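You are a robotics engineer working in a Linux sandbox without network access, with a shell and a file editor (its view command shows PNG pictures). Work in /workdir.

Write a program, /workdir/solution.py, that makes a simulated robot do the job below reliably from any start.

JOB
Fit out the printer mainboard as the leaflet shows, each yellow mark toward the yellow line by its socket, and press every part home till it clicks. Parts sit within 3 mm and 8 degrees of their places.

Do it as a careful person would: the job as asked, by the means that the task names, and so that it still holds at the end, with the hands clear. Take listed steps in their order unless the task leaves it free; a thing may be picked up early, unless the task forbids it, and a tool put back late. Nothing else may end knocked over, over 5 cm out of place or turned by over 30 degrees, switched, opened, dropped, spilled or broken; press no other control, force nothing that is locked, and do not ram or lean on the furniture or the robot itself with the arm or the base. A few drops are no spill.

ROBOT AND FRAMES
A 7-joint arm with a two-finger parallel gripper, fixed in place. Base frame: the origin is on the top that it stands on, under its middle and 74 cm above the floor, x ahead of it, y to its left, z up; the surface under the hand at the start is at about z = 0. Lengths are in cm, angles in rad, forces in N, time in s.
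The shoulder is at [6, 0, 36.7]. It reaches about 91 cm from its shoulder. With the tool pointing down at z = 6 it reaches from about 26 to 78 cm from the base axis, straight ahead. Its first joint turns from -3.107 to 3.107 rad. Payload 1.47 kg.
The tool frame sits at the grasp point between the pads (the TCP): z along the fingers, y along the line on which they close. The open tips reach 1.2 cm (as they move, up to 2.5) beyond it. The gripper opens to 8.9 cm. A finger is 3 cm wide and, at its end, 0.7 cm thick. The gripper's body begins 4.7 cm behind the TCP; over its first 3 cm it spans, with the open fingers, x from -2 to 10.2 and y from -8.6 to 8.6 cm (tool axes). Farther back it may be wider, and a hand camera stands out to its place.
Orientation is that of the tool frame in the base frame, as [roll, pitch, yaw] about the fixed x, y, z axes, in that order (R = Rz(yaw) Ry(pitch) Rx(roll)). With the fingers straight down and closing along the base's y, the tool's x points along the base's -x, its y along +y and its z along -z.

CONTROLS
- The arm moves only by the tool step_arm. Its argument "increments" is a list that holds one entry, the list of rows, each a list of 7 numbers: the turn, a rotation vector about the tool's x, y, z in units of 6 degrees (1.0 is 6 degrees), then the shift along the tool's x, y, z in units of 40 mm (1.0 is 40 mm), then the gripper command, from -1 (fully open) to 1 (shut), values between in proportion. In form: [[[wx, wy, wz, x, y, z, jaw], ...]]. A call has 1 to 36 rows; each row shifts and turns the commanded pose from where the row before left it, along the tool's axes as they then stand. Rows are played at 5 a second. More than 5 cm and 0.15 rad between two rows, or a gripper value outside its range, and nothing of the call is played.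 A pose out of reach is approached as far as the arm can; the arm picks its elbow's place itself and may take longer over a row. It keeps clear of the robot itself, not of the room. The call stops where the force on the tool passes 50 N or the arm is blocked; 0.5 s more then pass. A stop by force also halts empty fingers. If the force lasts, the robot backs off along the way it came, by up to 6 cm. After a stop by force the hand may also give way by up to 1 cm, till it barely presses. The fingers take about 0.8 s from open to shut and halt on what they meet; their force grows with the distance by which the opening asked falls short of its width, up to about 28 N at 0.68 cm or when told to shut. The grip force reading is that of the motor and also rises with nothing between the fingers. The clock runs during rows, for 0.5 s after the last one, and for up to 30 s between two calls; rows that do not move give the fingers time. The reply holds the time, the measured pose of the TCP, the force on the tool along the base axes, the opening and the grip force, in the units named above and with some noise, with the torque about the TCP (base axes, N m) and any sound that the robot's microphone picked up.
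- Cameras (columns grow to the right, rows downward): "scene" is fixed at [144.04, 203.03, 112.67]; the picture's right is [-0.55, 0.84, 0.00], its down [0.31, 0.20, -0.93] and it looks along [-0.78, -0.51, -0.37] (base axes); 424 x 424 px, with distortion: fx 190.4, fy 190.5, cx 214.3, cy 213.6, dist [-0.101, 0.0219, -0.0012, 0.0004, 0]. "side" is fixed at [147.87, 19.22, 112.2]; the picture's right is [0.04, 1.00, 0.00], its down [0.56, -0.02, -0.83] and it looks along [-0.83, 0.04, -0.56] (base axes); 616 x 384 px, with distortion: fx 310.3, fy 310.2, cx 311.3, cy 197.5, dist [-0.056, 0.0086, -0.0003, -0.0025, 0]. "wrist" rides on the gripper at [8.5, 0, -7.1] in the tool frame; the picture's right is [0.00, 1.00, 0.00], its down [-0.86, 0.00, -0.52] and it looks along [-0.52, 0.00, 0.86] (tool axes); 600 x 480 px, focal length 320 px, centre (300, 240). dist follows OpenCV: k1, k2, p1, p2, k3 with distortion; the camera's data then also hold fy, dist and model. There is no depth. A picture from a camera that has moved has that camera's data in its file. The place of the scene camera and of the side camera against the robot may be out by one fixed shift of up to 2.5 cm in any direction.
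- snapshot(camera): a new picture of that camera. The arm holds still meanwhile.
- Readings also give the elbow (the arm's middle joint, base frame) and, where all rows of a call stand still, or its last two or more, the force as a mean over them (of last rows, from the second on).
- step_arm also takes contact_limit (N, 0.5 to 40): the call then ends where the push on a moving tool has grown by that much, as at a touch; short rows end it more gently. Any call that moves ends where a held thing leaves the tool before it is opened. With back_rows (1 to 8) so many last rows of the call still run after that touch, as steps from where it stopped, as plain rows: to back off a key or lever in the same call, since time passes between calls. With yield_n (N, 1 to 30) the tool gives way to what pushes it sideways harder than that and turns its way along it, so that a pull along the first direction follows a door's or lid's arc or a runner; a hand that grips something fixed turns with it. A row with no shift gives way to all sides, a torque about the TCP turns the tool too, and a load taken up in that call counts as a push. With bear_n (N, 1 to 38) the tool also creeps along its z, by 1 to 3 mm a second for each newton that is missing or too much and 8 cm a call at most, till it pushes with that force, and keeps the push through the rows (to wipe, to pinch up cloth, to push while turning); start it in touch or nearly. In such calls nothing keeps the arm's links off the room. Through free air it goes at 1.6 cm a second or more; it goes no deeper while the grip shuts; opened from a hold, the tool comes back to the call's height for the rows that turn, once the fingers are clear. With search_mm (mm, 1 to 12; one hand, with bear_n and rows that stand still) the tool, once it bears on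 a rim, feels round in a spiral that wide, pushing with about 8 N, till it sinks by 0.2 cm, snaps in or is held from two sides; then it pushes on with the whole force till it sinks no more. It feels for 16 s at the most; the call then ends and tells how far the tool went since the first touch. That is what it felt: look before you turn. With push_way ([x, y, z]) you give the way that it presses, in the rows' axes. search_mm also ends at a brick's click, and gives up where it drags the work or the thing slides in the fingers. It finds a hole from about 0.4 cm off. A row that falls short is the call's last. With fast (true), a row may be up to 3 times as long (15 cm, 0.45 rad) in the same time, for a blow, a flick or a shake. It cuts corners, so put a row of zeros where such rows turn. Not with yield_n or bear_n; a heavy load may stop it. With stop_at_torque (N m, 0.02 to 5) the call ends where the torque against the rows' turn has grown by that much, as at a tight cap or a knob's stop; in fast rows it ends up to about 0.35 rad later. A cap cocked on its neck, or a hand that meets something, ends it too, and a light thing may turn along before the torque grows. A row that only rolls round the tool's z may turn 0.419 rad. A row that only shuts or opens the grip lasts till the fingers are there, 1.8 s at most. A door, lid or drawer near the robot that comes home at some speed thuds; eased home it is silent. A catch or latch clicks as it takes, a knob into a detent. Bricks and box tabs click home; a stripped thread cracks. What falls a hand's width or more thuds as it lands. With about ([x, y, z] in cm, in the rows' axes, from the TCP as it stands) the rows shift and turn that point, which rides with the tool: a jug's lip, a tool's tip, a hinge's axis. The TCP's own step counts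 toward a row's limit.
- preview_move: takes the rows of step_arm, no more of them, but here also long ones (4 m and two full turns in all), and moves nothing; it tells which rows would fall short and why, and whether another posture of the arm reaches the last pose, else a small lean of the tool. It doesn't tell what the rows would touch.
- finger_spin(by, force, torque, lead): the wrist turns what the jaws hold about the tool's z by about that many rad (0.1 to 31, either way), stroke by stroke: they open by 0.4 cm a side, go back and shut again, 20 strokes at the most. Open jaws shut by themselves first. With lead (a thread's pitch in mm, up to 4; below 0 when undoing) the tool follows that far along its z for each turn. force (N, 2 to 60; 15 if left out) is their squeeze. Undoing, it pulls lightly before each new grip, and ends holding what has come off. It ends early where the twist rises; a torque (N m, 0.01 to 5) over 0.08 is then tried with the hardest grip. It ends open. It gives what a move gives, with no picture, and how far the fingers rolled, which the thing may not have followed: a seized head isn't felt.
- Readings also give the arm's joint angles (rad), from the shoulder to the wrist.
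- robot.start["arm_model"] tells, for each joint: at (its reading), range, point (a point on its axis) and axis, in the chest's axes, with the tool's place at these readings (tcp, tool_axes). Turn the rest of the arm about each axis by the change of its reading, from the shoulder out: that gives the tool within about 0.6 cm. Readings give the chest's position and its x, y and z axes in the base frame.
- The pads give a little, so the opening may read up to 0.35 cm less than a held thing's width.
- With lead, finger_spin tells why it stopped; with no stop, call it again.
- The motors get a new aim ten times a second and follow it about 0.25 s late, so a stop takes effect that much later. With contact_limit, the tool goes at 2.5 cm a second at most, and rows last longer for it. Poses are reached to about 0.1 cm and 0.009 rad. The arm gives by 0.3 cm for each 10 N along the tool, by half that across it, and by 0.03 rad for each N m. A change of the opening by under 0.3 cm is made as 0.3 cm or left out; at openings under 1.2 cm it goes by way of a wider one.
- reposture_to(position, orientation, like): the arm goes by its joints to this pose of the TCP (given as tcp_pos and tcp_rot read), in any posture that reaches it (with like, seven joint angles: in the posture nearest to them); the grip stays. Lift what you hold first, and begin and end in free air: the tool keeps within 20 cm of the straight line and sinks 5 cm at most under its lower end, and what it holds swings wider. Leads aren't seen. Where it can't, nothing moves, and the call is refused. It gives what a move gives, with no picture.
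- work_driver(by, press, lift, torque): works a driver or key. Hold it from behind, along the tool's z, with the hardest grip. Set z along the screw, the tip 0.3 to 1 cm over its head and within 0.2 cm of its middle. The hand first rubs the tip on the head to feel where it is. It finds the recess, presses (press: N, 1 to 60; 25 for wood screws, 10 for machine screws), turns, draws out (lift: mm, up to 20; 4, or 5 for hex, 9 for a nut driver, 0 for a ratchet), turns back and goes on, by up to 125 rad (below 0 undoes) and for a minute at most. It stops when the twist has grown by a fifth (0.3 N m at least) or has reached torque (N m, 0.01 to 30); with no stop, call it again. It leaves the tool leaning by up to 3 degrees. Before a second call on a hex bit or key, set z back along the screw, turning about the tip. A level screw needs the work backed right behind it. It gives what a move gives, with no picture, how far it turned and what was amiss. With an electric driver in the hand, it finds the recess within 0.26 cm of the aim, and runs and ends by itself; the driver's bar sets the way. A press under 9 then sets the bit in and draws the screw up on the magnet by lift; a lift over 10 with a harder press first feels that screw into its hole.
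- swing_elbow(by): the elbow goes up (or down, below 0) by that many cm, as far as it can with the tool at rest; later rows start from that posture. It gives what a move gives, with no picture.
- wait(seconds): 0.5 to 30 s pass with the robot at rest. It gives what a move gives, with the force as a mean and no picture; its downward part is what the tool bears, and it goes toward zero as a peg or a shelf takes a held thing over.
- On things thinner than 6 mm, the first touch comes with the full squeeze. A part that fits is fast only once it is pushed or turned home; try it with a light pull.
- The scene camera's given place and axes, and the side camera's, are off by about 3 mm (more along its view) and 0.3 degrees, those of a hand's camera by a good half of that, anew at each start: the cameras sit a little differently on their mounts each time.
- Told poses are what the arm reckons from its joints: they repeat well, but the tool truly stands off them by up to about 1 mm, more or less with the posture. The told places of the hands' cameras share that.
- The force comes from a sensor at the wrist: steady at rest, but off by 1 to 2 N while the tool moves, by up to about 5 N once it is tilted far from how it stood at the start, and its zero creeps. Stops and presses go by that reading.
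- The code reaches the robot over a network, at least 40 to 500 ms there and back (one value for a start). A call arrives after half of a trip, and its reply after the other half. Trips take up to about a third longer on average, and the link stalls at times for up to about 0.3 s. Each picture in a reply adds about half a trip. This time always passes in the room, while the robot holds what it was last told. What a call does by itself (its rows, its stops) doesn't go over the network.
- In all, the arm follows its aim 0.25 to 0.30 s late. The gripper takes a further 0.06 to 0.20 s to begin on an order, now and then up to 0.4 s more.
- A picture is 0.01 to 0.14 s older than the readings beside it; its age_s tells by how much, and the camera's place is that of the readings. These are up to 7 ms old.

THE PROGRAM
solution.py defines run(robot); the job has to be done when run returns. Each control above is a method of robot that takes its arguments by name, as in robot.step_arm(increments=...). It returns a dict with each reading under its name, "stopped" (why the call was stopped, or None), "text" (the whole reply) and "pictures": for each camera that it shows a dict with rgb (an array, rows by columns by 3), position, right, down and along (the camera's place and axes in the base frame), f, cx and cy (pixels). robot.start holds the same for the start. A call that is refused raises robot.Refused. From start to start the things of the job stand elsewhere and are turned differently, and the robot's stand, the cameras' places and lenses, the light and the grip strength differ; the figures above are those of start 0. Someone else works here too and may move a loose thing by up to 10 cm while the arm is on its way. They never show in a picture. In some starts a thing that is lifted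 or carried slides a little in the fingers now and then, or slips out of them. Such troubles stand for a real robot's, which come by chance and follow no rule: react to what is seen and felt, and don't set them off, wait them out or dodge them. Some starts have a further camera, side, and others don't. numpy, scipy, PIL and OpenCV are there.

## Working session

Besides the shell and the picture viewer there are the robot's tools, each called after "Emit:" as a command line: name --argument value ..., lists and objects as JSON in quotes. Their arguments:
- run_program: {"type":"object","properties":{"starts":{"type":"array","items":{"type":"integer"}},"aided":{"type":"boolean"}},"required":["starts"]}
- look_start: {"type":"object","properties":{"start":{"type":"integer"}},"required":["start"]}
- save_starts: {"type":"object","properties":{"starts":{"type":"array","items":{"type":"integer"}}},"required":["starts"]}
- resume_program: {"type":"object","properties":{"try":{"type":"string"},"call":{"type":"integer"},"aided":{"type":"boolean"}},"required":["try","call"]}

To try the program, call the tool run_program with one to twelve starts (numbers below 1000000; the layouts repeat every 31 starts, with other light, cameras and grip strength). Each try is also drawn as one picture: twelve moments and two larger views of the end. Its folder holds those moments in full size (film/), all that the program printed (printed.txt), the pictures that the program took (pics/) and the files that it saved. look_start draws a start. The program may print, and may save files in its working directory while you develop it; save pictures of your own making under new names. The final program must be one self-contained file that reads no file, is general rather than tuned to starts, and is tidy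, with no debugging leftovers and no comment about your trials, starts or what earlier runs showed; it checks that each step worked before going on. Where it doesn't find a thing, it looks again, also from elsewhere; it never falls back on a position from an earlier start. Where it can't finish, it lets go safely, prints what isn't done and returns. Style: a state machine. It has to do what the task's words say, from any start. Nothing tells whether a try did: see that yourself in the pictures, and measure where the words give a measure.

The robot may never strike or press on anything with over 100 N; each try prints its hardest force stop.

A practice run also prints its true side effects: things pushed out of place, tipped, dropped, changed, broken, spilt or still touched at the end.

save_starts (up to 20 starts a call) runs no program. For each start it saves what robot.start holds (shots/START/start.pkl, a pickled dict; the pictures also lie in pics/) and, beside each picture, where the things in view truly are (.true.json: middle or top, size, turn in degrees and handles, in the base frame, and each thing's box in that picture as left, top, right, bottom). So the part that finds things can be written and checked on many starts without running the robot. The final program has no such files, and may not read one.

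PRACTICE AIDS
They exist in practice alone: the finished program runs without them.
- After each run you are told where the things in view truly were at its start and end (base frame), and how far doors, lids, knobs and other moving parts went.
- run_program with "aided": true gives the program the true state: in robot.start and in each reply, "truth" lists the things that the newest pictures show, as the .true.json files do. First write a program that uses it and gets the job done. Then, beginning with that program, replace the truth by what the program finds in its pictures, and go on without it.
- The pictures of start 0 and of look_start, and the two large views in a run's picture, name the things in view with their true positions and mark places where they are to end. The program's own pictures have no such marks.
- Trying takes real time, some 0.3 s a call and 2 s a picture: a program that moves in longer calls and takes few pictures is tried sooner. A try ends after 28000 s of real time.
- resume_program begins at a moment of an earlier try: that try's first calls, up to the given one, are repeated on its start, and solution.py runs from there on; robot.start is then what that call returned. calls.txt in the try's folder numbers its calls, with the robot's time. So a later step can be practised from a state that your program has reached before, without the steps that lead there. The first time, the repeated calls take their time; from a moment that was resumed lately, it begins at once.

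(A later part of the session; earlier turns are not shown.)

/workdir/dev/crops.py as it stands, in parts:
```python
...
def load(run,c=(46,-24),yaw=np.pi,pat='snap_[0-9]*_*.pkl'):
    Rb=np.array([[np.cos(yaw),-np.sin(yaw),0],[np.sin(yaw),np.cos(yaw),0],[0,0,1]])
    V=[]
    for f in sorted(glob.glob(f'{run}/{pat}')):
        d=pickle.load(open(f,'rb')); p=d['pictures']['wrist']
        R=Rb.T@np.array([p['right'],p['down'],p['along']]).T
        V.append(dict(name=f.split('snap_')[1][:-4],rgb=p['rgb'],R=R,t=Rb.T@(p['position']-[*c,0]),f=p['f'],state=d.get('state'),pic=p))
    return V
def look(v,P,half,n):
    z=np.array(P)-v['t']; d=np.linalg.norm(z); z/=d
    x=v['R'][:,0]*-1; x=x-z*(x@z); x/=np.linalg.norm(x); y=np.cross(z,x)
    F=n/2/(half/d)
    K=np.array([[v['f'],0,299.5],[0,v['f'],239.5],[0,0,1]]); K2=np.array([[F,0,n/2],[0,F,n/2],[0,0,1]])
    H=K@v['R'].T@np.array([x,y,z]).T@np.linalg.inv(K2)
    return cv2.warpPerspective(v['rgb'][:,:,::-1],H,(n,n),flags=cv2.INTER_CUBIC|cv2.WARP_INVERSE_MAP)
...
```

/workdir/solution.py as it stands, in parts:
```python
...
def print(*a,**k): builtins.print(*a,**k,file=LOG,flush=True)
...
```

```bash
cd /workdir; cat dev/ba.py; cat dev/ba2.py
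```

```text
import sys; sys.path.insert(0,'dev')
from core import *
from crops import load
import pickle
def ba(V,build,P,reaches,mount=None,dv=None,fit_cam=True,prior=0.3,spacing=0.25):
    """build(P)-> list of (blocks,T)"""
    names=list(P); x=np.array([P[n] for n in names]); x0=x.copy()
    mount=np.zeros(7) if mount is None else mount.copy(); dv=np.zeros((len(V),6)) if dv is None else dv.copy()
    views=[View(v['rgb'],None,v['f']) for v in V]
    cam=lambda i,m,d: pose(V[i]['t']+d[:3],pose(turn=d[3:])[:3,:3]@V[i]['R'])@pose(m[:3],m[3:6])
    def geo(x):
        return [(np.array([b[2] for b in B],float),np.array([b[3] for b in B],float),T) for B,T in build(dict(zip(names,x)))]
    n=len(x); N=n+7+6*len(V)
    for reach in reaches:
        scene=[(Shape(B,spacing),T) for B,T in build(dict(zip(names,x)))]
        G=geo(x); Gs=[geo(x+1e-4*e) for e in np.eye(n)]
        Js=[];rs=[];ws=[]
        for i,v in enumerate(views):
            v.camera=cam(i,mount,dv[i]); v.f=V[i]['f']+mount[6]; v.m=[]
            for b,(sh,T) in enumerate(scene):
                m=v.match_edges(sh,T,scene,reach)
                if m is None or len(m[0])==0: continue
                v.m.append((m,T))
                loc,found,nor,w,mk=m; k=mk[:,0].astype(int)
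                def res(G,c):
                    mid,half,T=G[b]; return ((v.pixels(apply(T,mid[k]+half[k]*mk[:,1:4]),c)-found)*nor).sum(1)
                r=res(G,v.camera); J=np.zeros((len(r),N),np.float32)
                for j in range(n): J[:,j]=(res(Gs[j],v.camera)-r)/1e-4
                for j in range(6):
                    if fit_cam: J[:,n+j]=(res(G,cam(i,mount+1e-5*np.eye(7)[j],dv[i]))-r)/1e-5
                    J[:,n+7+6*i+j]=(res(G,cam(i,mount,dv[i]+1e-5*np.eye(6)[j]))-r)/1e-5
                if fit_cam: J[:,n+6]=((found-v.centre)/v.f*nor).sum(1)
                Js.append(J);rs.append(r);ws.append(w)
        J=np.vstack(Js).astype(float);r=np.concatenate(rs);w=np.concatenate(ws)
        sig=np.r_[np.full(n,prior),[.3]*3,[.005]*3,0.01,np.tile([.02]*3+[.0007]*3,len(V))]
        cur=np.r_[x-x0,mount*fit_cam,dv.ravel()]; d=np.zeros(N)
        for it in range(6):
            e=r+J@d; W=w/(1+(e/max(0.4,reach/5))**2)/max(1,reach/3)**2
            d=-np.linalg.solve(J.T@(J*W[:,None])+np.diag(sig**-2.),J.T@(W*r)+cur/sig**2)
        x+=d[:n]; mount+=d[n:n+7]; dv+=d[n+7:].reshape(-1,6)
        print(reach,len(r),'med',np.median(abs(r)).round(2),mount.round(4))
    return dict(zip(names,x.round(3).tolist())),mount,dv,views
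def draw(v,s=3):
    im=cv2.resize(v.rgb[:,:,::-1].astype(np.uint8),None,fx=s,fy=s,interpolation=cv2.INTER_CUBIC)
    for m,T in v.m:
        for p,q in zip(v.pixels(apply(T,m[0])),m[1]):
            p=tuple(((p+.5)*s).astype(int).tolist());q=tuple(((q+.5)*s).astype(int).tolist())
            cv2.line(im,p,q,(255,0,255),1); cv2.circle(im,p,1,(255,255,0),-1)
    return im
def board(p):
    z=p['z']; B=[box('wood',0,1.5,62,22,0,1.4),box('pcb',0,0,p['L'],p['W'],z-.16,z),box('table',0,0,p['L2'],p['W2'],1.4,p['z2'])]
    def S(n,paint,x,y,slots):
        B.append(box(paint,x,y,p[n+'dx'],p[n+'dy'],z,p[n+'z']))
        for a,b,c,d in slots: B.append(box('slot',x+a,y+b,c,d,p[n+'z'],p[n+'z']+.002))
    def Y(x,y,dx,dy): B.append(box('yellow',x,y,dx,dy,z,z+.01))
    for i in range(3):
        S('pl','green',p['plx'],p[f'ply{i}'],[]); Y(p['ypx'],p[f'ply{i}'],p['yw'],p['ypl'])
    for i in range(5):
        S('dr','black',p[f'drx{i}'],p['dry'],[]); Y(p[f'drx{i}'],p['ydy'],p['ydl'],p['yw'])
        B.append(disc('steel',p[f'drx{i}']+p['capx'],p['capy'],p['capd'],z,p['capz']))
    for i in range(2): S('fu','black',p['fux'],p[f'fuy{i}'],[])
    for n in('re','cp','ra','sc'): S(n,'black',p[n+'x'],p[n+'y'],[])
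    S('en','steel',p['enx'],p['eny'],[]); B.append(disc('steel',p['enx'],p['eny'],.6,p['enz'],4.15))
    Y(p['ycx'],p['cpy'],p['yw'],p['ycl']); Y(p['yrx'],p['ray'],p['yw'],p['yrl']); Y(p['scx'],p['ysy'],p['ysl'],p['yw'])
    for a in(1,-1):
        for b in (1,-1): B.append(disc('steel',a*p['sx'],b*p['sy'],p['sd'],z,p['sz']))
    return [(B,np.eye(4))]
if __name__=='__main__':
    V=[v for v in load('runs/006_start7') if abs(float(v['name'].split('_')[1]))<10]
    P=dict(z=2.5,L=21.6,W=13.6,L2=22,W2=14,z2=1.7,plx=-9.6,ply0=4.5,ply1=0,ply2=-4.5,pldx=1.3,pldy=1.8,plz=3.3,ypx=-10.6,yw=.4,ypl=1.4,dry=4.7,drdx=2,drdy=2.6,drz=3.3,ydy=2.9,ydl=1.6,capx=1.4,capy=2.8,capd=.5,capz=2.7,
      fux=-5.9,fuy0=0,fuy1=-4.5,fudx=.8,fudy=2.2,fuz=3.3,rex=-5.9,rey=4.5,redx=1.7,redy=1.3,rez=3.3,cpx=.25,cpy=0,cpdx=4.5,cpdy=2.3,cpz=3.3,rax=7.6,ray=0,radx=2.2,rady=2,raz=3.3,scx=.8,scy=-4.6,scdx=2.2,scdy=2.8,scz=3.3,
      enx=8,eny=-4.6,endx=1.3,endy=1.3,enz=3.1,ycx=-2.7,ycl=2,yrx=9.4,yrl=1.8,ysy=-6.6,ysl=4.4,sx=10.5,sy=6.5,sd=.55,sz=2.65,**{f'drx{i}':-2.5+2.85*i for i in range(5)})
    P,m,dv,views=ba(V,board,P,[12,10,8,6,4,3,2,2])
    print(P); print(dv.std(0).round(4)); pickle.dump((P,m),open('dev/ba7.pkl','wb'))
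    cv2.imwrite('/tmp/m.png',draw(views[[v['name'] for v in V].index('270_0_-3')])[:1100])
import sys; sys.path.insert(0,'dev')
from ba import *
from crops import look,best
P0,m0=pickle.load(open('dev/ba7.pkl','rb'))
class D(dict):
    def __call__(s,k,v): return s.setdefault(k,v)
def parts(p):
    p=p if isinstance(p,D) else D(p)
    zf=p('zf',2.3); zb=p('zb',.41)
    foam=lambda n,a,b: box('foam',0,0,p(n+'fx',a),p(n+'fy',b),1.4-zf,0)
    M={}
    M['dr']=[foam('dr',2.3,2.8),box('white',0,0,p('drx',1.5),p('dry',2.0),zb-.16,zb),box('yellow',0,p('dryy',-.7),p('dryw',.8),p('dryl',.4),zb,p('dryz',.5)),box('sink',0,p('drsy',.2),p('drsw',.9),p('drsl',1.2),zb,p('drz',1.7))]+[box('black',s*.63,0,.25,2,0,zb-.16) for s in(1,-1)]
    M['re']=[foam('re',2.1,2.3),box('orange',0,0,p('rex',1.55),p('rey',1.9),0,p('rez',1.7))]
    for c in('red','sky'): M[c]=[foam('fu',2.4,2.4),box(c,0,0,p('fux',.45),p('fuy',1.8),0,p('fuz',1.2)),box(c,0,0,p('fucx',.55),p('fucy',1.9),p['fuz'],p('fucz',1.5))]
    z=p('plz',1.8)
    M['pl']=[foam('pl',2.4,2.4),box('green',0,0,p('plx',1.2),p('ply',1.5),0,z),box('yellow',p('plyx',-.42),0,p('plyw',.3),p('plyl',1.3),z,z+.02)]+[disc('steel',p('plsx',.12),s*p('plsy',.37),p('plsd',.5),z,z+.02) for s in(1,-1)]+[box('black',-p['plx']/2,s*p('plhy',.37),.02,p('plhw',.5),p('plh0',.3),p('plh1',1.)) for s in(1,-1)]
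    M['cp']=[foam('cp',4.8,2.6),box('purple',p('cpx0',0),0,p('cpx',4.6),p('cpy',1.8),zb-.16,zb),box('black',p('cpcx',.5),0,p('cpcl',2.),p('cpcw',1.2),zb,p('cpz',1.3)),box('steel',p('cpux',-1.95),0,p('cpul',.85),p('cpuw',.85),zb,p('cpuz',.75)),box('yellow',p['cpux'],0,p('cpyl',.7),p('cpyw',.7),p['cpuz'],p['cpuz']+.02)]+[box('black',0,s*.76,3.9,.25,0,zb-.16) for s in(1,-1)]
    M['ra']=[foam('ra',2.5,2.4),box('teal',p('rax0',0),0,p('rax',2.8),p('ray',1.6),zb-.16,zb),box('steel',p('racx',-.4),0,p('racl',1.5),p('racw',1.),zb,p('raz',1.1)),box('yellow',p('rayx',1.05),0,p('rayl',.6),p('rayw',1.3),zb,zb+.02)]+[box('black',0,s*.63,1.6,.25,0,zb-.16) for s in(1,-1)]
    M['sc']=[foam('sc',2.5,3.1),box('navy',0,p('scy0',0),p('scx',5.4),p('scy',3.),zb-.16,zb),box('black',0,p('sccy',.25),p('sccl',5.),p('sccw',2.1),zb,p('scz',1.1)),box('yellow',0,p('scyy',-1.25),p('scyl',4.6),p('scyw',.3),zb,zb+.02)]
    L=[('dr',16,8.5,0),('dr',21.8,8.5,0),('dr',27.6,8.5,90),('dr',21.8,1.5,-90),('dr',27.6,1.5,0),('re',-21.8,8.5,0),('red',-21.8,-5.5,0),('sky',-21.8,1.5,90),('cp',-16,5.5,90),('ra',16,1.5,0),('pl',-27.6,8.5,0),('pl',-27.6,1.5,90),('pl',-27.6,-5.5,0),('sc',19,-5.5,0)]
    out=[(M[n],pose((x,y,zf),(0,0,np.radians(a)))) for n,x,y,a in L]
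    out.append(([disc('black',0,0,p('wd',1.8),0,p('wz',1.5)),disc('steel',0,0,p('wc',1.3),p['wz'],p['wz']+.02)],pose((p('wx',17.2),p('wy',-11.8),0))))
    Pb={k:v+(p('dz',0) if k.endswith('z') else 0) for k,v in P0.items()}
    return out+[(board(Pb)[0][0]+[box('table',0,0,200,200,-1,0)],np.eye(4))]
if __name__=='__main__':
    P=D(); parts(P); V=load('runs/006_start7')
    P,m,dv,views=ba(V,parts,P,[6,4,3,2,2],mount=m0,spacing=.2)
    print(P); print(dv.std(0).round(4),abs(dv).max(0).round(3))
    n=[v['name'] for v in V]
    cv2.imwrite('/tmp/m.png',np.vstack([draw(views[n.index(k)],2)[:650] for k in ('180_17_5','180_-18_5')]))
```

```bash
cd /workdir; cat dev/mech.py; cat dev/crops.py; cat dev/mont.py; cat solution.py | tail -150
```

```text
import pickle
wrap=lambda a:(a+np.pi)%(2*np.pi)-np.pi
def down(p,yaw):
    c,s=np.cos(yaw),np.sin(yaw)
    return pose(p,np.array([[c,s,0],[s,-c,0],[0,0,-1.]]))
def rotvec(T): return Rot.from_matrix(T[:3,:3]).as_rotvec()
def heading(T): return np.arctan2(T[1,0],T[0,0])
az=lambda q: np.arctan2(q[1],q[0]-6)
def up(T,h): return pose((0,0,h))@T
class Arm:
    def __init__(s,robot):
        s.r=robot; s.take(robot.start); s.jaw=-1.; s.n=0; s.C=s.T.copy(); s.keys=set(robot.start)
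    def take(s,d):
        s.d=d; s.T=pose(d['tcp_pos'],Rot.from_euler('xyz',d['tcp_rot']).as_matrix())
    def go(s,*Ts,step=4.,still=0,tag='',**kw):
        rows=[]; C=s.C
        for T in Ts:
            w=rotvec(inv(C)@T); d=T[:3,3]-C[:3,3]
            roll=np.linalg.norm(d)<1e-6 and np.hypot(*w[:2])<1e-6
            if roll: w[:2]=0; d*=0
            n=int(max(1,np.ceil(np.linalg.norm(d)/step),np.ceil(np.linalg.norm(w)/(.3 if roll else .14))))
            for i in range(n): rows.append([*(w/n/np.radians(6)),*((C@pose(turn=w*i/n))[:3,:3].T@d/n/4),s.jaw])
            C=T
        rows=[[float(x) for x in r] for r in rows]+[[0,0,0,0,0,0,s.jaw]]*still
        for i in range(0,len(rows),36):
            s.take(s.r.step_arm(increments=[rows[i:i+36]],**kw))
            if s.d['stopped']: break
        s.C=C.copy()
        if s.d['stopped'] or 'bear_n' in kw: s.C=s.T.copy()
        elif np.linalg.norm(s.d['contact_force'])<1.5:
            E=inv(s.C)@s.T; k=1 if np.linalg.norm(E[:3,3])>.25 or np.linalg.norm(rotvec(E))>.02 else .3
            s.C=s.C@pose(E[:3,3]*k,rotvec(E)*k)
        s.log(tag,C)
        return s.d
    def log(s,tag,C):
        d=s.d
        print(f'{tag:8}',d['tcp_pos'],'e',(s.T-C)[:3,3].round(2),'F',d['contact_force'],'o',d['opening'],d['grip_force'],'j3',d['joint angles'][2],'t',d['clock'],(d['stopped'] or '')[:200],{k:v for k,v in d.items() if k not in s.keys and not k.startswith(('joints allow','stopped','stops so','mean force'))} or '')
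    def grip(s,w):
        s.jaw=float(np.clip(1-2*w/8.88,-1,1)); s.take(s.r.step_arm(increments=[[[0,0,0,0,0,0,s.jaw]]])); s.log('grip',s.C)
    def fly(s,T):
        a0=az(s.C[:3,3]); j0=s.d['joint angles'][6]; j0=j0+wrap(a0-heading(s.C)-j0)
        j1=wrap(az(T[:3,3])-heading(T))
        n=int(abs(j1-j0)/2.5)+1
        s.go(*[s.C@pose(turn=(0,0,(j1-j0)*(i+1)/n)) for i in range(n)],T,tag='fly')
    def snap(s,name):
        d=s.r.snapshot(camera='wrist'); d['state']={k:v for k,v in s.d.items() if k!='pictures'}
        d['state']['jaw']=s.jaw; pickle.dump(d,open(f'snap_{name}.pkl','wb')); return d
# name, rest(x,y,yaw), socket, grip point, tip height, heading, width
L=[('relay',(-21.8,8.5,0),(-5.8,4.4),(0,0),.3,90,1.5)]
L+=[(f'driver{i}',r,(-2.4+2.8*i,4.6),(0,.15),.42,90,.92) for i,r in enumerate([(16,8.5,0),(21.8,8.5,0),(27.6,8.5,90),(21.8,1.5,-90),(27.6,1.5,0)])]
L+=[('radio',(16,1.5,0),(7.4,0),(-.2,0),.42,0,1.),('processor',(-16,5.5,90),(.2,0),(.25,0),.42,0,1.14),('blue fuse',(-21.8,1.5,90),(-5.8,-4.4),(0,0),.2,90,.57),('red fuse',(-21.8,-5.5,0),(-5.8,0),(0,0),.2,90,.57)]
L+=[('wheel',None,(7.8,-4.4),(0,0),.3,90,1.8),('screen',(19,-5.5,0),(.8,-4.6),(0,0),.12,0,3.)]
L+=[(f'plug{i}',r,(-9.4,4.4-4.4*i),(0,0),.3,90,1.16) for i,r in enumerate([(-27.6,8.5,0),(-27.6,1.5,90),(-27.6,-5.5,0)])]
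def board_truth(a):
    t=[t for t in a.r.start['truth'] if t['name']=='screen module'][0]
    return pose((*t['centre'][:2],0),(0,0,np.radians(t['yaw'])))@pose((-19,5.5,0))
def plan(a,B,item):
    name,r,s,g,tip,h,w=item
    if r is None:
        t=[t for t in a.r.start['truth'] if t['name']=='menu wheel'][0]; P=pose((*t['centre'][:2],0),B[:3,:3]); S=B@pose((*s,3.2))
    else: P=B@pose((r[0],r[1],2.45),(0,0,np.radians(r[2]))); S=B@pose((*s,3.38))
    Gs=[down((*g,tip+2.53),np.radians(h+k)) for k in(0,180)]
    G=min(Gs,key=lambda G:max(abs(wrap(az((X@G)[:3,3])-heading(X@G))) for X in(P,S)))
    return P@G,S@G,S
import sys,pickle,cv2,numpy as np,glob
def load(run,c=(46,-24),yaw=np.pi,pat='snap_[0-9]*_*.pkl'):
    Rb=np.array([[np.cos(yaw),-np.sin(yaw),0],[np.sin(yaw),np.cos(yaw),0],[0,0,1]])
    V=[]
    for f in sorted(glob.glob(f'{run}/{pat}')):
        d=pickle.load(open(f,'rb')); p=d['pictures']['wrist']
        R=Rb.T@np.array([p['right'],p['down'],p['along']]).T
        V.append(dict(name=f.split('snap_')[1][:-4],rgb=p['rgb'],R=R,t=Rb.T@(p['position']-[*c,0]),f=p['f'],state=d.get('state'),pic=p))
    return V
def look(v,P,half,n):
    z=np.array(P)-v['t']; d=np.linalg.norm(z); z/=d
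    x=v['R'][:,0]*-1; x=x-z*(x@z); x/=np.linalg.norm(x); y=np.cross(z,x)
    F=n/2/(half/d)
    K=np.array([[v['f'],0,299.5],[0,v['f'],239.5],[0,0,1]]); K2=np.array([[F,0,n/2],[0,F,n/2],[0,0,1]])
    H=K@v['R'].T@np.array([x,y,z]).T@np.linalg.inv(K2)
    return cv2.warpPerspective(v['rgb'][:,:,::-1],H,(n,n),flags=cv2.INTER_CUBIC|cv2.WARP_INVERSE_MAP)
def best(V,P,h):
    b=None
    for v in V:
        if not v['name'].startswith(f'{h}_'): continue
        q=v['R'].T@(np.array(P)-v['t']); u=q[:2]/q[2]*v['f']
        if q[2]<0 or abs(u[0])>270 or u[1]<-215 or u[1]>(50 if abs(u[0])>100 else 200): continue
        if b is None or np.linalg.norm(q)<b[0]: b=(np.linalg.norm(q),v)
    return b and b[1]
if __name__=='__main__':
    V=load('runs/006_start7')
    sets=[[((16,8.5,2.7),2),((-21.8,8.5,2.7),2),((-21.8,-5.5,2.7),2),((-27.6,1.5,2.7),2)],[((-16,5.45,2.5),3.2),((16,1.5,2.5),2.2),((19,-5.5,2.5),3.5),((17.2,-11.8,.8),1.6)],[((7.7,-4.2,3.2),1.6),((-9.3,0.3,3),1.8),((-5.5,0.3,3),1.8),((1,-4,3),3)]]
    for k,S in enumerate(sets):
        rows=[]
        for P,half in S:
            r=[]
            for h in (0,90,180,270):
                v=best(V,P,h); r.append(look(v,P,half,360) if v else np.zeros((360,360,3),np.uint8))
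            rows.append(np.hstack(r))
        cv2.imwrite(f'/tmp/m{k}.png',(255*(np.vstack(rows)/255)**0.75).astype(np.uint8))
import sys,pickle,cv2,numpy as np
# mont.py out cols scale rot files...
out,cols,sc,rot=sys.argv[1],int(sys.argv[2]),float(sys.argv[3]),int(sys.argv[4])
ims=[]
for f in sys.argv[5:]:
    im=pickle.load(open(f,'rb'))['pictures']['wrist']['rgb'][:,:,::-1] if f.endswith('pkl') else cv2.imread(f)
    im=np.ascontiguousarray(np.rot90(im,rot))
    im=cv2.resize(im,None,fx=sc,fy=sc,interpolation=cv2.INTER_CUBIC if sc>1 else cv2.INTER_AREA)
    cv2.putText(im,f.split('/')[-1],(5,15),0,0.5,(255,0,255),1)
    ims.append(im)
while len(ims)%cols: ims.append(ims[0]*0)
cv2.imwrite(out,np.vstack([np.hstack(ims[i:i+cols]) for i in range(0,len(ims),cols)]))
    def match_edges(self, shape, T, scene, reach):
        local, tangent, marks = shape.edges(apply(inv(T), self.camera[:3, 3]))
        at = self.pixels(apply(T, local))
        keep = sample(self.free, at[None])[0] > 0.99
        keep &= (at > 4).all(1) & (at < (595, 475)).all(1)
        if keep.sum() < 3: return None
        local, tangent, at, marks = local[keep], tangent[keep], at[keep], marks[keep]
        along = unit(self.pixels(apply(T, local + 0.01 * tangent)) - at)
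        normal = along[:, ::-1] * (1, -1)
        depth, paint = self.cast(scene, np.vstack([at + s * normal for s in (-0.1, 0.1, -1.8, 1.8)]))
        depth, paint = depth.reshape(4, -1), paint.reshape(4, -1)
        own = apply(inv(self.camera) @ T, local)[:, 2]
        keep = (np.abs(depth[:2].min(0) - own) < 0.06) & (paint[0] != paint[1]) & (paint[0] == paint[2]) & (paint[1] == paint[3])
        if keep.sum() < 3: return None
        local, at, along, normal, marks = local[keep], at[keep], along[keep], normal[keep], marks[keep]
        expected = unit(PAINT_RGB[paint[1, keep]] - PAINT_RGB[paint[0, keep]])
        steps = np.arange(-reach - 1, reach + 1.01, 0.5)
        line = at[:, None] + steps[:, None] * normal[:, None]
        colour = sum(sample(self.rgb, line + s * along[:, None]) for s in (-1, 0, 1)) / 3
        change = colour[:, 2:] - colour[:, :-2]
        steps = steps[1:-1]
        rise = np.maximum((change * expected[:, None]).sum(2), 0)
        score = rise ** 2 / (np.linalg.norm(change, axis=2) + 1)
        peak = (score[:, 1:-1] >= score[:, :-2]) & (score[:, 1:-1] > score[:, 2:])
        ranked = peak * score[:, 1:-1] * np.exp(-(steps[1:-1] / reach) ** 2)
        best = ranked.argmax(1) + 1
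        rows = np.arange(len(best))
        a, b, c = (score[rows, best + i] for i in (-1, 0, 1))
        shift = steps[best] + 0.25 * (c - a) / np.maximum(2 * b - a - c, 1e-6)
        good = (ranked.max(1) > 0) & (b > 5)
        found = at + shift[:, None] * normal
        return local[good], found[good], normal[good], np.minimum(b[good] / 30, 1), marks[good]

def sample(image, pixels):
    pixels = pixels.astype(np.float32)
    return cv2.remap(image, pixels[..., 0], pixels[..., 1], cv2.INTER_LINEAR, borderMode=cv2.BORDER_REPLICATE)
import pickle
wrap=lambda a:(a+np.pi)%(2*np.pi)-np.pi
def down(p,yaw):
    c,s=np.cos(yaw),np.sin(yaw)
    return pose(p,np.array([[c,s,0],[s,-c,0],[0,0,-1.]]))
def rotvec(T): return Rot.from_matrix(T[:3,:3]).as_rotvec()
def heading(T): return np.arctan2(T[1,0],T[0,0])
az=lambda q: np.arctan2(q[1],q[0]-6)
def up(T,h): return pose((0,0,h))@T
class Arm:
    def __init__(s,robot):
        s.r=robot; s.take(robot.start); s.jaw=-1.; s.n=0; s.C=s.T.copy(); s.keys=set(robot.start)
    def take(s,d):
        s.d=d; s.T=pose(d['tcp_pos'],Rot.from_euler('xyz',d['tcp_rot']).as_matrix())
    def go(s,*Ts,step=4.,still=0,tag='',**kw):
        rows=[]; C=s.C
        for T in Ts:
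            w=rotvec(inv(C)@T); d=T[:3,3]-C[:3,3]
            roll=np.linalg.norm(d)<1e-6 and np.hypot(*w[:2])<1e-6
            if roll: w[:2]=0; d*=0
            n=int(max(1,np.ceil(np.linalg.norm(d)/step),np.ceil(np.linalg.norm(w)/(.3 if roll else .14))))
            for i in range(n): rows.append([*(w/n/np.radians(6)),*((C@pose(turn=w*i/n))[:3,:3].T@d/n/4),s.jaw])
            C=T
        rows=[[float(x) for x in r] for r in rows]+[[0,0,0,0,0,0,s.jaw]]*still
        for i in range(0,len(rows),36):
            s.take(s.r.step_arm(increments=[rows[i:i+36]],**kw))
            if s.d['stopped']: break
        s.C=C.copy()
        if s.d['stopped'] or 'bear_n' in kw: s.C=s.T.copy()
        elif np.linalg.norm(s.d['contact_force'])<1.5:
            E=inv(s.C)@s.T; k=1 if np.linalg.norm(E[:3,3])>.25 or np.linalg.norm(rotvec(E))>.02 else .3
            s.C=s.C@pose(E[:3,3]*k,rotvec(E)*k)
        s.log(tag,C)
        return s.d
    def log(s,tag,C):
        d=s.d
        print(f'{tag:8}',d['tcp_pos'],'e',(s.T-C)[:3,3].round(2),'F',d['contact_force'],'o',d['opening'],d['grip_force'],'j3',d['joint angles'][2],'t',d['clock'],(d['stopped'] or '')[:200],{k:v for k,v in d.items() if k not in s.keys and not k.startswith(('joints allow','stopped','stops so','mean force'))} or '')
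    def grip(s,w):
        s.jaw=float(np.clip(1-2*w/8.88,-1,1)); s.take(s.r.step_arm(increments=[[[0,0,0,0,0,0,s.jaw]]])); s.log('grip',s.C)
    def fly(s,T):
        a0=az(s.C[:3,3]); j0=s.d['joint angles'][6]; j0=j0+wrap(a0-heading(s.C)-j0)
        j1=wrap(az(T[:3,3])-heading(T))
        n=int(abs(j1-j0)/2.5)+1
        s.go(*[s.C@pose(turn=(0,0,(j1-j0)*(i+1)/n)) for i in range(n)],T,tag='fly')
    def snap(s,name):
        d=s.r.snapshot(camera='wrist'); d['state']={k:v for k,v in s.d.items() if k!='pictures'}
        d['state']['jaw']=s.jaw; pickle.dump(d,open(f'snap_{name}.pkl','wb')); return d
# name, rest(x,y,yaw), socket, grip point, tip height, heading, width
L=[('relay',(-21.8,8.5,0),(-5.8,4.4),(0,0),.3,90,1.5)]
L+=[(f'driver{i}',r,(-2.4+2.8*i,4.6),(0,.15),.42,90,.92) for i,r in enumerate([(16,8.5,0),(21.8,8.5,0),(27.6,8.5,90),(21.8,1.5,-90),(27.6,1.5,0)])]
L+=[('radio',(16,1.5,0),(7.4,0),(-.2,0),.42,0,1.),('processor',(-16,5.5,90),(.2,0),(.25,0),.42,0,1.14),('blue fuse',(-21.8,1.5,90),(-5.8,-4.4),(0,0),.2,90,.57),('red fuse',(-21.8,-5.5,0),(-5.8,0),(0,0),.2,90,.57)]
L+=[('wheel',None,(7.8,-4.4),(0,0),.3,90,1.8),('screen',(19,-5.5,0),(.8,-4.6),(0,0),.12,0,3.)]
L+=[(f'plug{i}',r,(-9.4,4.4-4.4*i),(0,0),.3,90,1.16) for i,r in enumerate([(-27.6,8.5,0),(-27.6,1.5,90),(-27.6,-5.5,0)])]
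def board_truth(a):
    t=[t for t in a.r.start['truth'] if t['name']=='screen module'][0]
    return pose((*t['centre'][:2],0),(0,0,np.radians(t['yaw'])))@pose((-19,5.5,0))
def plan(a,B,item):
    name,r,s,g,tip,h,w=item
    if r is None:
        t=[t for t in a.r.start['truth'] if t['name']=='menu wheel'][0]; P=pose((*t['centre'][:2],0),B[:3,:3]); S=B@pose((*s,3.2))
    else: P=B@pose((r[0],r[1],2.45),(0,0,np.radians(r[2]))); S=B@pose((*s,3.38))
    Gs=[down((*g,tip+2.53),np.radians(h+k)) for k in(0,180)]
    G=min(Gs,key=lambda G:max(abs(wrap(az((X@G)[:3,3])-heading(X@G))) for X in(P,S)))
    return P@G,S@G,S
LOG=None
import builtins
def print(*a,**k): builtins.print(*a,**k,file=LOG,flush=True)
def motion(a,robot):
    B=board_truth(a)
    def raw(rows,**kw):
        a.take(robot.step_arm(increments=[rows],**kw)); return a.T[:3,3].copy()
    a.fly(down((56,-8,20),0)); a.go(down((56,-8,8),0))
    for name,v,n in (('x',(.02,0,0),16),('-x',(-.02,0,0),10),('y',(0,.05,0),12),('z',(0,0,.05),14),('z2',(0,0,.2),10),('-z2',(0,0,-.2),10)):
        o=[]
        for i in range(n):
            a.C=a.C@pose(v); o.append(raw([[0,0,0,v[0]/4,v[1]/4,v[2]/4,-1]])-a.C[:3,3])
        print('M',name); print((np.array(o).T*100).round().astype(int))
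    a.grip(1.5)
    for th in (0,15,30,45,60,-15,-30,-45):
        T=down((56,-8,8),0)@pose(turn=(0,np.radians(th),0)); a.go(T); a.go(up(T,-4.4)); a.go(up(T,-6.5),step=.06,contact_limit=2.5); print('M tilt',th,a.T[2,3],a.d['contact_force'],a.d['moment']); a.go(T)
    for th in (15,30,45):
        T=down((56,-8,8),-np.pi/2)@pose(turn=(np.radians(th),0,0)); a.go(up(T,6)); a.go(up(T,-4.2)); a.go(up(T,-6.2),step=.06,contact_limit=2.5); print('M side',th,a.T[2,3],a.d['contact_force'],a.d['moment']); a.go(up(T,6))
    a.go(down((50,-10,20),0))
    print(robot.preview_move(increments=[[[0,0,0,10,0,0,0]]]))
    print(robot.preview_move(increments=[[[0,0,0,1,0,0,0]]]))
    a.take(robot.swing_elbow(by=20)); print(a.d['text'])
    a.take(robot.reposture_to(position=[30,-20,20],orientation=[3.1416,0,-1.],like=[-.7,0,0,2.5,0,.6,.3])); print(a.d['text'])
def probes(a,robot,which):
    B=board_truth(a)
    a.go(up(a.C,36-a.C[2,3])); a.go(pose(apply(B,(0,-3,36)),a.C[:3,:3])); a.fly(B@down((0,0,16),-np.pi/2)); a.take(robot.swing_elbow(by=20))
    for item in L:
        name,w=item[0],item[-1]
        if name not in which: continue
        if name=='screen': item=('screen',(19,-5.5,0),(.8,-4.6),(0,.34),.42,0,2.23); w=2.23
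        print('==',name); P,S,So=plan(a,B,item); Po=P@inv(S)@So
        a.jaw=1-2*(w+1.4)/8.88; a.fly(up(P,9.5-P[2,3])); a.go(up(P,1),up(P,.3),P,step=2); a.grip(0)
        G=inv(a.T)@Po; G[1,3]=(inv(P)@Po)[1,3]; G[:3,:3]=(inv(P)@Po)[:3,:3]
        a.go(up(P,.4),up(P,1),up(P,5.5),step=2); a.fly(up(S,3)); S=So@inv(G); top=1.1 if name=='wheel' else .85; a.go(up(S,top+.2),step=1)
        at=lambda:(inv(So)@a.T@G)[:3,3]
        for off in [(.2,0),(.12,0),(-.12,0),(-.06,0),(0,.2),(0,.12),(0,-.12),(0,-.06),(0,0)]:
            T=pose(So[:3,:3]@(*off,0))@S
            a.go(up(T,top),up(T,top-.6),step=.15); print('P',name,off,at().round(2),a.d['contact_force'],a.d.get('heard',''))
            if a.d.get('heard'): break
            if off!=(0,0): a.go(up(T,top),step=.3)
        u=unit(S[:3,3]*(1,1,0)-(6,0,0))
        for k in range(1,9):
            if a.d.get('heard') or a.d['contact_force'][2]>33: break
            a.go(pose(-u*.06*k-(0,0,.2*k))@up(T,top-.6)); print('P  press',at().round(2),a.d['contact_force'],a.d.get('heard',''))
        a.go(a.T.copy()); a.grip(w+.8); a.go(up(a.C,4)); d=a.snap(name)
        print('P',[(apply(inv(B),t['centre']).round(2).tolist(),t['tilt'],t['foot_top_z']) for t in d['truth'] if np.hypot(*(np.array(t['centre'])-So[:3,3])[:2])<1.5 and t['size'][0]<6])
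def run(robot):
    global LOG; LOG=open('log.txt','w'); a=Arm(robot); x=round(a.T[0,3])
    if x==30: motion(a,robot)
    else: probes(a,robot,{11:['relay','wheel'],40:['driver0','radio'],7:['processor','screen'],26:['red fuse','plug0']}[x])
```

```bash
cd /workdir; ls runs/008_start8 | tr '\n' ' '; python3 dev/mont.py /tmp/m.png 3 1 0 runs/008_start8/snap_high.pkl runs/008_start8/snap_cal0.pkl runs/008_start8/snap_survey22.pkl runs/008_start8/snap_driver1_rest.pkl runs/008_start8/snap_driver1_held.pkl runs/008_start8/snap_plug1_held.pkl; python3 -c "
import pickle,json
d=pickle.load(open('shots/0/start.pkl','rb'))
for k,v in d.items():
    if k not in('pictures','text'): print(k,v)
print({k:(v if k!='rgb' else v.shape) for k,v in d['pictures']['wrist'].items()})
"
```

```text
calls.txt film film.png pics printed.txt snap_bluefuse_drop.pkl snap_bluefuse_drop2.pkl snap_bluefuse_rest.pkl snap_cal0.pkl snap_cal1.pkl snap_cal2.pkl snap_driver0_done.pkl snap_driver0_held.pkl snap_driver0_rest.pkl snap_driver1_done.pkl snap_driver1_held.pkl snap_driver1_rest.pkl snap_driver2_done.pkl snap_driver2_grip.pkl snap_driver2_held.pkl snap_driver2_rest.pkl snap_driver3_done.pkl snap_driver3_held.pkl snap_driver3_rest.pkl snap_driver4_done.pkl snap_driver4_held.pkl snap_driver4_rest.pkl snap_end.pkl snap_high.pkl snap_plug0_done.pkl snap_plug0_grip.pkl snap_plug0_held.pkl snap_plug0_rest.pkl snap_plug1_done.pkl snap_plug1_held.pkl snap_plug1_rest.pkl snap_plug2_done.pkl snap_plug2_held.pkl snap_plug2_rest.pkl snap_processor_done.pkl snap_processor_held.pkl snap_processor_rest.pkl snap_radio_done.pkl snap_radio_grip.pkl snap_radio_held.pkl snap_radio_rest.pkl snap_redfuse_drop.pkl snap_redfuse_drop2.pkl snap_redfuse_grip.pkl snap_redfuse_rest.pkl snap_relay_done.pkl snap_relay_grip.pkl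 snap_relay_held.pkl snap_relay_rest.pkl snap_screen_done.pkl snap_screen_held.pkl snap_screen_rest.pkl snap_survey-22.pkl snap_survey22.pkl snap_wheel_high.pkl snap_wheel_rest.pkl solution.py stopped None
clock 0.0
tcp_pos [30.18, -27.93, 27.48]
tcp_rot [-3.142, 0.0, -3.142]
contact_force [0.0, 0.0, 0.0]
moment [0.0, 0.0, 0.0]
opening 8.88
grip_force 0.0
joint angles [-0.962, -0.272, 0.101, 2.48, 0.033, 0.932, 2.257]
elbow [4.79, 2.62, 66.3]
chest position [-0.01, 0.02, 36.7]
chest axes [[1.0, 0.0004, 0.0], [-0.0004, 1.0, 0.0], [0.0, 0.0, 1.0]]
arm_model {'at': [-0.96237, -0.27245, 0.10071, 2.47994, 0.03316, 0.93288, 2.25671], 'range': [[-3.05433, 3.05433], [-2.02458, 2.05949], [-3.05433, 3.05433], [-0.05236, 3.15905], [-3.05433, 3.05433], [-1.65806, 3.10669], [-3.05433, 3.05433]], 'point': [[6.0, 0.0, 0.0], [6.0, 0.0, 0.0], [1.49, 6.47, 28.22], [4.8, 2.64, 29.63], [25.34, -22.06, 15.46], [25.34, -22.06, 15.46], [30.15, -27.95, 5.76]], 'axis': [[0.0, 0.0, 1.0], [0.8205, 0.5716, 0.0], [-0.1538, 0.2207, 0.9631], [0.761, 0.6482, -0.027], [0.5086, -0.6219, -0.5954], [0.774, 0.6332, -0.0003], [-0.0002, -0.0003, -1.0]], 'slides': [False, False, False, False, False, False, False], 'tcp': [30.15, -27.96, -9.22], 'tool_axes': [[-1.0, 0.0002, 0.0002], [0.0002, 1.0, -0.0003], [-0.0002, -0.0003, -1.0]]}
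{'position': array([ 21.58, -28.  ,  34.49]), 'right': array([1.2e-03, 1.0e+00, 2.0e-04]), 'down': array([ 0.8561, -0.0012,  0.5168]), 'along': array([ 5.168e-01, -5.000e-04, -8.561e-01]), 'f': 320.5, 'cx': 300.0, 'cy': 240.0, 'age_s': 0.027, 'rgb': (480, 600, 3)}
```

View /tmp/m.png

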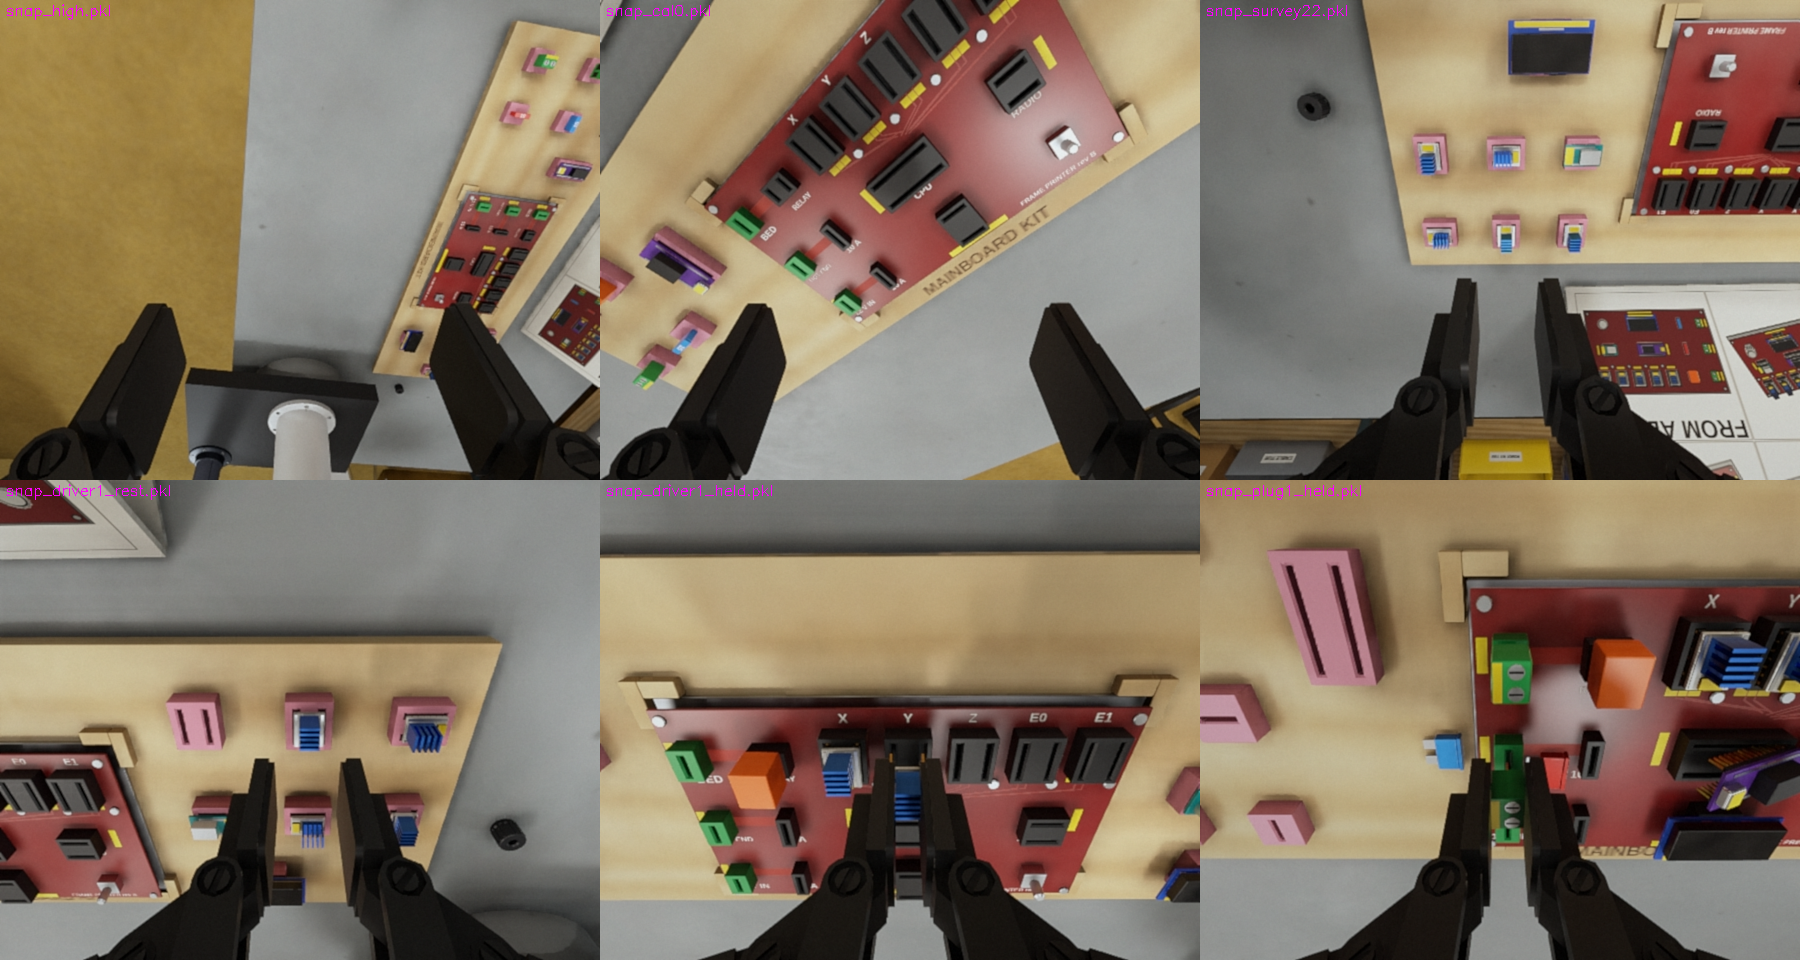

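```bash
cd /workdir; python3 - <<'E'
import pickle,json,glob,collections,numpy as np
from scipy.spatial.transform import Rotation as Rot
c=collections.Counter()
for f in glob.glob('shots/*/pics/*.true.json'):
    d=json.load(open(f)); d=d if isinstance(d,list) else d.get('things',d)
    for t in d: c[t['name']]+=1
print(c)
for r in ('007_start7','008_start8','008_start3'):
  for f in sorted(glob.glob(f'runs/{r}/snap_*_held.pkl')):
    d=pickle.load(open(f,'rb')); s=d['state']; R=Rot.from_euler('xyz',s['tcp_rot']).as_matrix(); p=np.array(s['tcp_pos'])
    ts=[t for t in d['truth'] if 'centre' in t]
    t=min(ts,key=lambda t:np.linalg.norm(t['centre']-p-R[:,2]*2.3))
    print(r[-1],f.split('snap_')[1][:-9],(R.T@(t['centre']-p)).round(2),t.get('tilt'),s['opening'],end=' | ')
  print()
print(t)
E
grep -n "fly" runs/008_start3/printed.txt | awk '{print}' | sed 's/ e .* j3/ j3/' | head -30
```

```text
Counter({'stepper driver': 300, 'green terminal plug': 207, 'purple processor module': 84, 'screen module': 78, 'red fuse': 75, 'blue fuse': 75, 'plug-in relay': 72, 'teal radio module': 69, 'printer mainboard': 66, 'menu wheel': 63, 'mainboard leaflet': 60, 'mainboard kit board': 51, 'gift tray': 6})
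7 bluefuse [7.7  2.74 3.51] 0 0.0 | 7 driver0 [-0.2  -0.03  2.54] 0 0.97 | 7 driver1 [-0.19  0.01  2.58] 0 0.97 | 7 driver2 [-0.23  0.02  2.58] 0 0.97 | 7 driver3 [-0.22  0.02  2.62] 0 0.97 | 7 driver4 [-0.22  0.03  3.82] 0 0.77 | 7 plug0 [1.77 0.92 4.25] 0 0.0 | 7 plug1 [6.09 0.69 4.09] 15 0.0 | 7 plug2 [1.63 7.49 3.56] 23 0.0 | 7 processor [ 0.38 -0.06  2.33] 1 1.85 | 7 radio [-0.28 -0.07  2.81] 1 1.03 | 7 redfuse [3.28 2.67 3.52] 0 0.0 | 7 relay [-0.1   0.08  2.42] 0 1.56 | 7 screen [-2.72 -0.3   2.47] 13 2.2 | 7 wheel [3.3  2.33 3.72] 0 0.0 | 
8 driver0 [-0.2   0.05  2.6 ] 0 0.96 | 8 driver1 [-0.15  0.01  2.42] 0 0.96 | 8 driver2 [-0.23 -0.01  2.73] 1 0.96 | 8 driver3 [-0.1   0.04  2.46] 0 0.96 | 8 driver4 [-0.15 -0.05  2.47] 0 0.96 | 8 plug0 [-0.09  0.02  2.19] 0 1.23 | 8 plug1 [-0.07 -0.06  2.26] 0 1.23 | 8 plug2 [-0.02 -0.06  2.26] 0 1.23 | 8 processor [ 0.33 -0.07  2.67] 0 1.2 | 8 radio [-0.24 -0.03  2.78] 0 1.05 | 8 relay [-0.06 -0.04  2.38] 0 1.56 | 8 screen [ 0.01 -0.03  2.43] 0 3.0 | 
3 bluefuse [-0.13  0.06  2.24] 0 0.55 | 3 driver0 [-0.17  0.    2.51] 0 0.96 | 3 driver1 [-0.13  0.09  2.44] 0 0.96 | 3 driver2 [-0.22 -0.08  2.54] 1 0.96 | 3 driver3 [-0.23 -0.01  2.52] 1 0.96 | 3 driver4 [-0.46  0.07  2.45] 0 0.96 | 3 plug1 [-0.12  0.04  2.24] 0 1.25 | 3 plug2 [-0.02  0.01  2.37] 0 1.25 | 3 processor [ 0.26 -0.03  2.71] 0 1.19 | 3 radio [-0.36 -0.1   2.71] 0 1.04 | 3 redfuse [-0.09  0.04  2.37] 1 0.55 | 3 relay [-0.06  0.04  2.34] 0 1.57 | 3 screen [-0.13 -0.34  2.63] 6 2.35 | 
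{'name': 'screen module', 'centre': [40.1, -24.1, 4.7], 'size': [5.4, 3.0, 1.6], 'yaw': -180.0, 'tilt': 6, 'foot_top_z': [3.7, 5.7]}
2:fly      [13.24, -51.54, 37.96] j3 -0.211 t 4.1  
4:fly      [42.48, -27.56, 13.94] j3 0.271 t 10.1  
5:fly      [39.47, -27.69, 14.01] j3 0.539 t 12.7  
6:fly      [39.93, -30.69, 13.99] j3 0.81 t 15.3  
7:fly      [18.93, -31.96, 19.96] j3 1.854 t 18.5  
8:fly      [63.04, -32.06, 19.99] j3 0.974 t 22.7  
10:fly      [62.76, -37.48, 9.45] j3 0.429 t 27.1  
14:fly      [46.79, -33.41, 9.23] j3 0.466 t 34.8  
26:fly      [24.97, -37.61, 9.52] j3 0.45 t 51.7  
30:fly      [43.38, -33.81, 9.33] j3 0.456 t 59.0  
42:fly      [19.19, -37.52, 9.48] j3 0.438 t 71.6  
46:fly      [40.66, -33.71, 9.18] j3 0.436 t 79.2  
58:fly      [13.41, -37.4, 9.38] j3 0.792 t 92.8  
62:fly      [37.84, -33.82, 9.34] j3 0.529 t 102.1  
74:fly      [19.16, -30.52, 9.52] j3 0.136 t 131.3  
78:fly      [35.02, -33.78, 9.33] j3 0.386 t 139.9  
90:fly      [13.48, -30.81, 9.51] j3 0.34 t 153.3  
94:fly      [32.13, -33.79, 9.29] j3 0.4 t 161.4  
106:fly      [25.19, -30.51, 9.39] j3 0.771 t 173.9  
110:fly      [33.83, -29.01, 9.37] j3 0.735 t 181.3  
122:fly      [56.99, -34.64, 9.43] j3 0.801 t 202.2  
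126:fly      [40.55, -29.03, 9.28] j3 0.623 t 210.1  
138:fly      [62.74, -30.55, 9.47] j3 0.532 t 221.7  
142:fly      [46.74, -24.64, 9.07] j3 0.288 t 229.8  
154:fly      [62.84, -23.52, 9.48] j3 0.26 t 240.9  
158:fly      [46.82, -28.88, 9.13] j3 0.272 t 248.4  
170:fly      [21.0, -20.98, 17.99] j3 1.96 t 266.8  
172:fly      [20.04, -19.78, 15.98] j3 1.864 t 270.6  {'out of reach, approached as far as the arm can': "row 13 (row 13: the arm would meet the robot's body; short by 1.0 cm and 0.0 rad)"}
174:fly      [21.95, -23.49, 9.43] j3 1.459 t 273.6  
178:fly      [40.27, -24.41, 9.03] j3 1.396 t 280.9  
```

```bash
cd /workdir; grep -l "gift tray" shots/*/pics/*.true.json | tr '\n' ' '; python3 - <<'E'
import pickle,json,glob,collections,numpy as np,cv2,sys
sys.path.insert(0,'dev')
from crops import look
for f in glob.glob('shots/*/pics/*scene.true.json'):
    d=json.load(open(f)); d=d if isinstance(d,list) else d.get('things',d)
    for t in d:
        if t['name']=='gift tray': print(f,t)
out={}
for f in sorted(glob.glob('runs/00[78]_*/snap_*.pkl')):
    d=pickle.load(open(f,'rb')); p=d['pictures']['wrist']; R=np.array([p['right'],p['down'],p['along']]).T
    for t in d['truth']:
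        if t.get('tilt',0)>20 and t['size'][0]<6:
            q=R.T@(t['centre']-p['position']); u=q[:2]/q[2]*p['f']
            if abs(u[0])<260 and -200<u[1]<10 and q[2]<22:
                k=(t['name'],f.split('/')[1],round(t['centre'][0]),round(t['centre'][1]),round(np.arctan2(R[1,0],R[0,0])/1.57)%4)
                if k not in out or out[k][0]>q[2]: out[k]=(q[2],look(dict(rgb=p['rgb'],R=R,t=p['position'],f=p['f']),t['centre'],max(t['size'])*.85,220),t['tilt'])
ims=[]
for k in sorted(out):
    im=np.ascontiguousarray(out[k][1][::-1,::-1]); cv2.putText(im,f'{k[1][9:]} t{out[k][2]}',(3,14),0,.5,(255,0,255)); ims.append(im)
print(len(ims))
ims=ims[:48]
while len(ims)%8: ims.append(ims[0]*0)
cv2.imwrite('/tmp/m.png',np.vstack([np.hstack(ims[i:i+8]) for i in range(0,len(ims),8)]))
E
```

```text
shots/2/pics/000_scene.true.json shots/2/pics/000_side.true.json shots/2/pics/000_wrist.true.json shots/6/pics/000_scene.true.json shots/6/pics/000_side.true.json shots/6/pics/000_wrist.true.json shots/2/pics/000_scene.true.json {'name': 'gift tray', 'centre': [46.0, -28.0, -17.5], 'size': [24.4, 34.4, 3.0], 'yaw': -180.0, 'tilt': 0, 'foot_top_z': [-19.0, -16.0]}
shots/6/pics/000_scene.true.json {'name': 'gift tray', 'centre': [44.0, -32.0, -17.5], 'size': [24.4, 34.4, 3.0], 'yaw': 0.0, 'tilt': 0, 'foot_top_z': [-19.0, -16.0], 'box': [84, 243, 106, 254]}
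66
```

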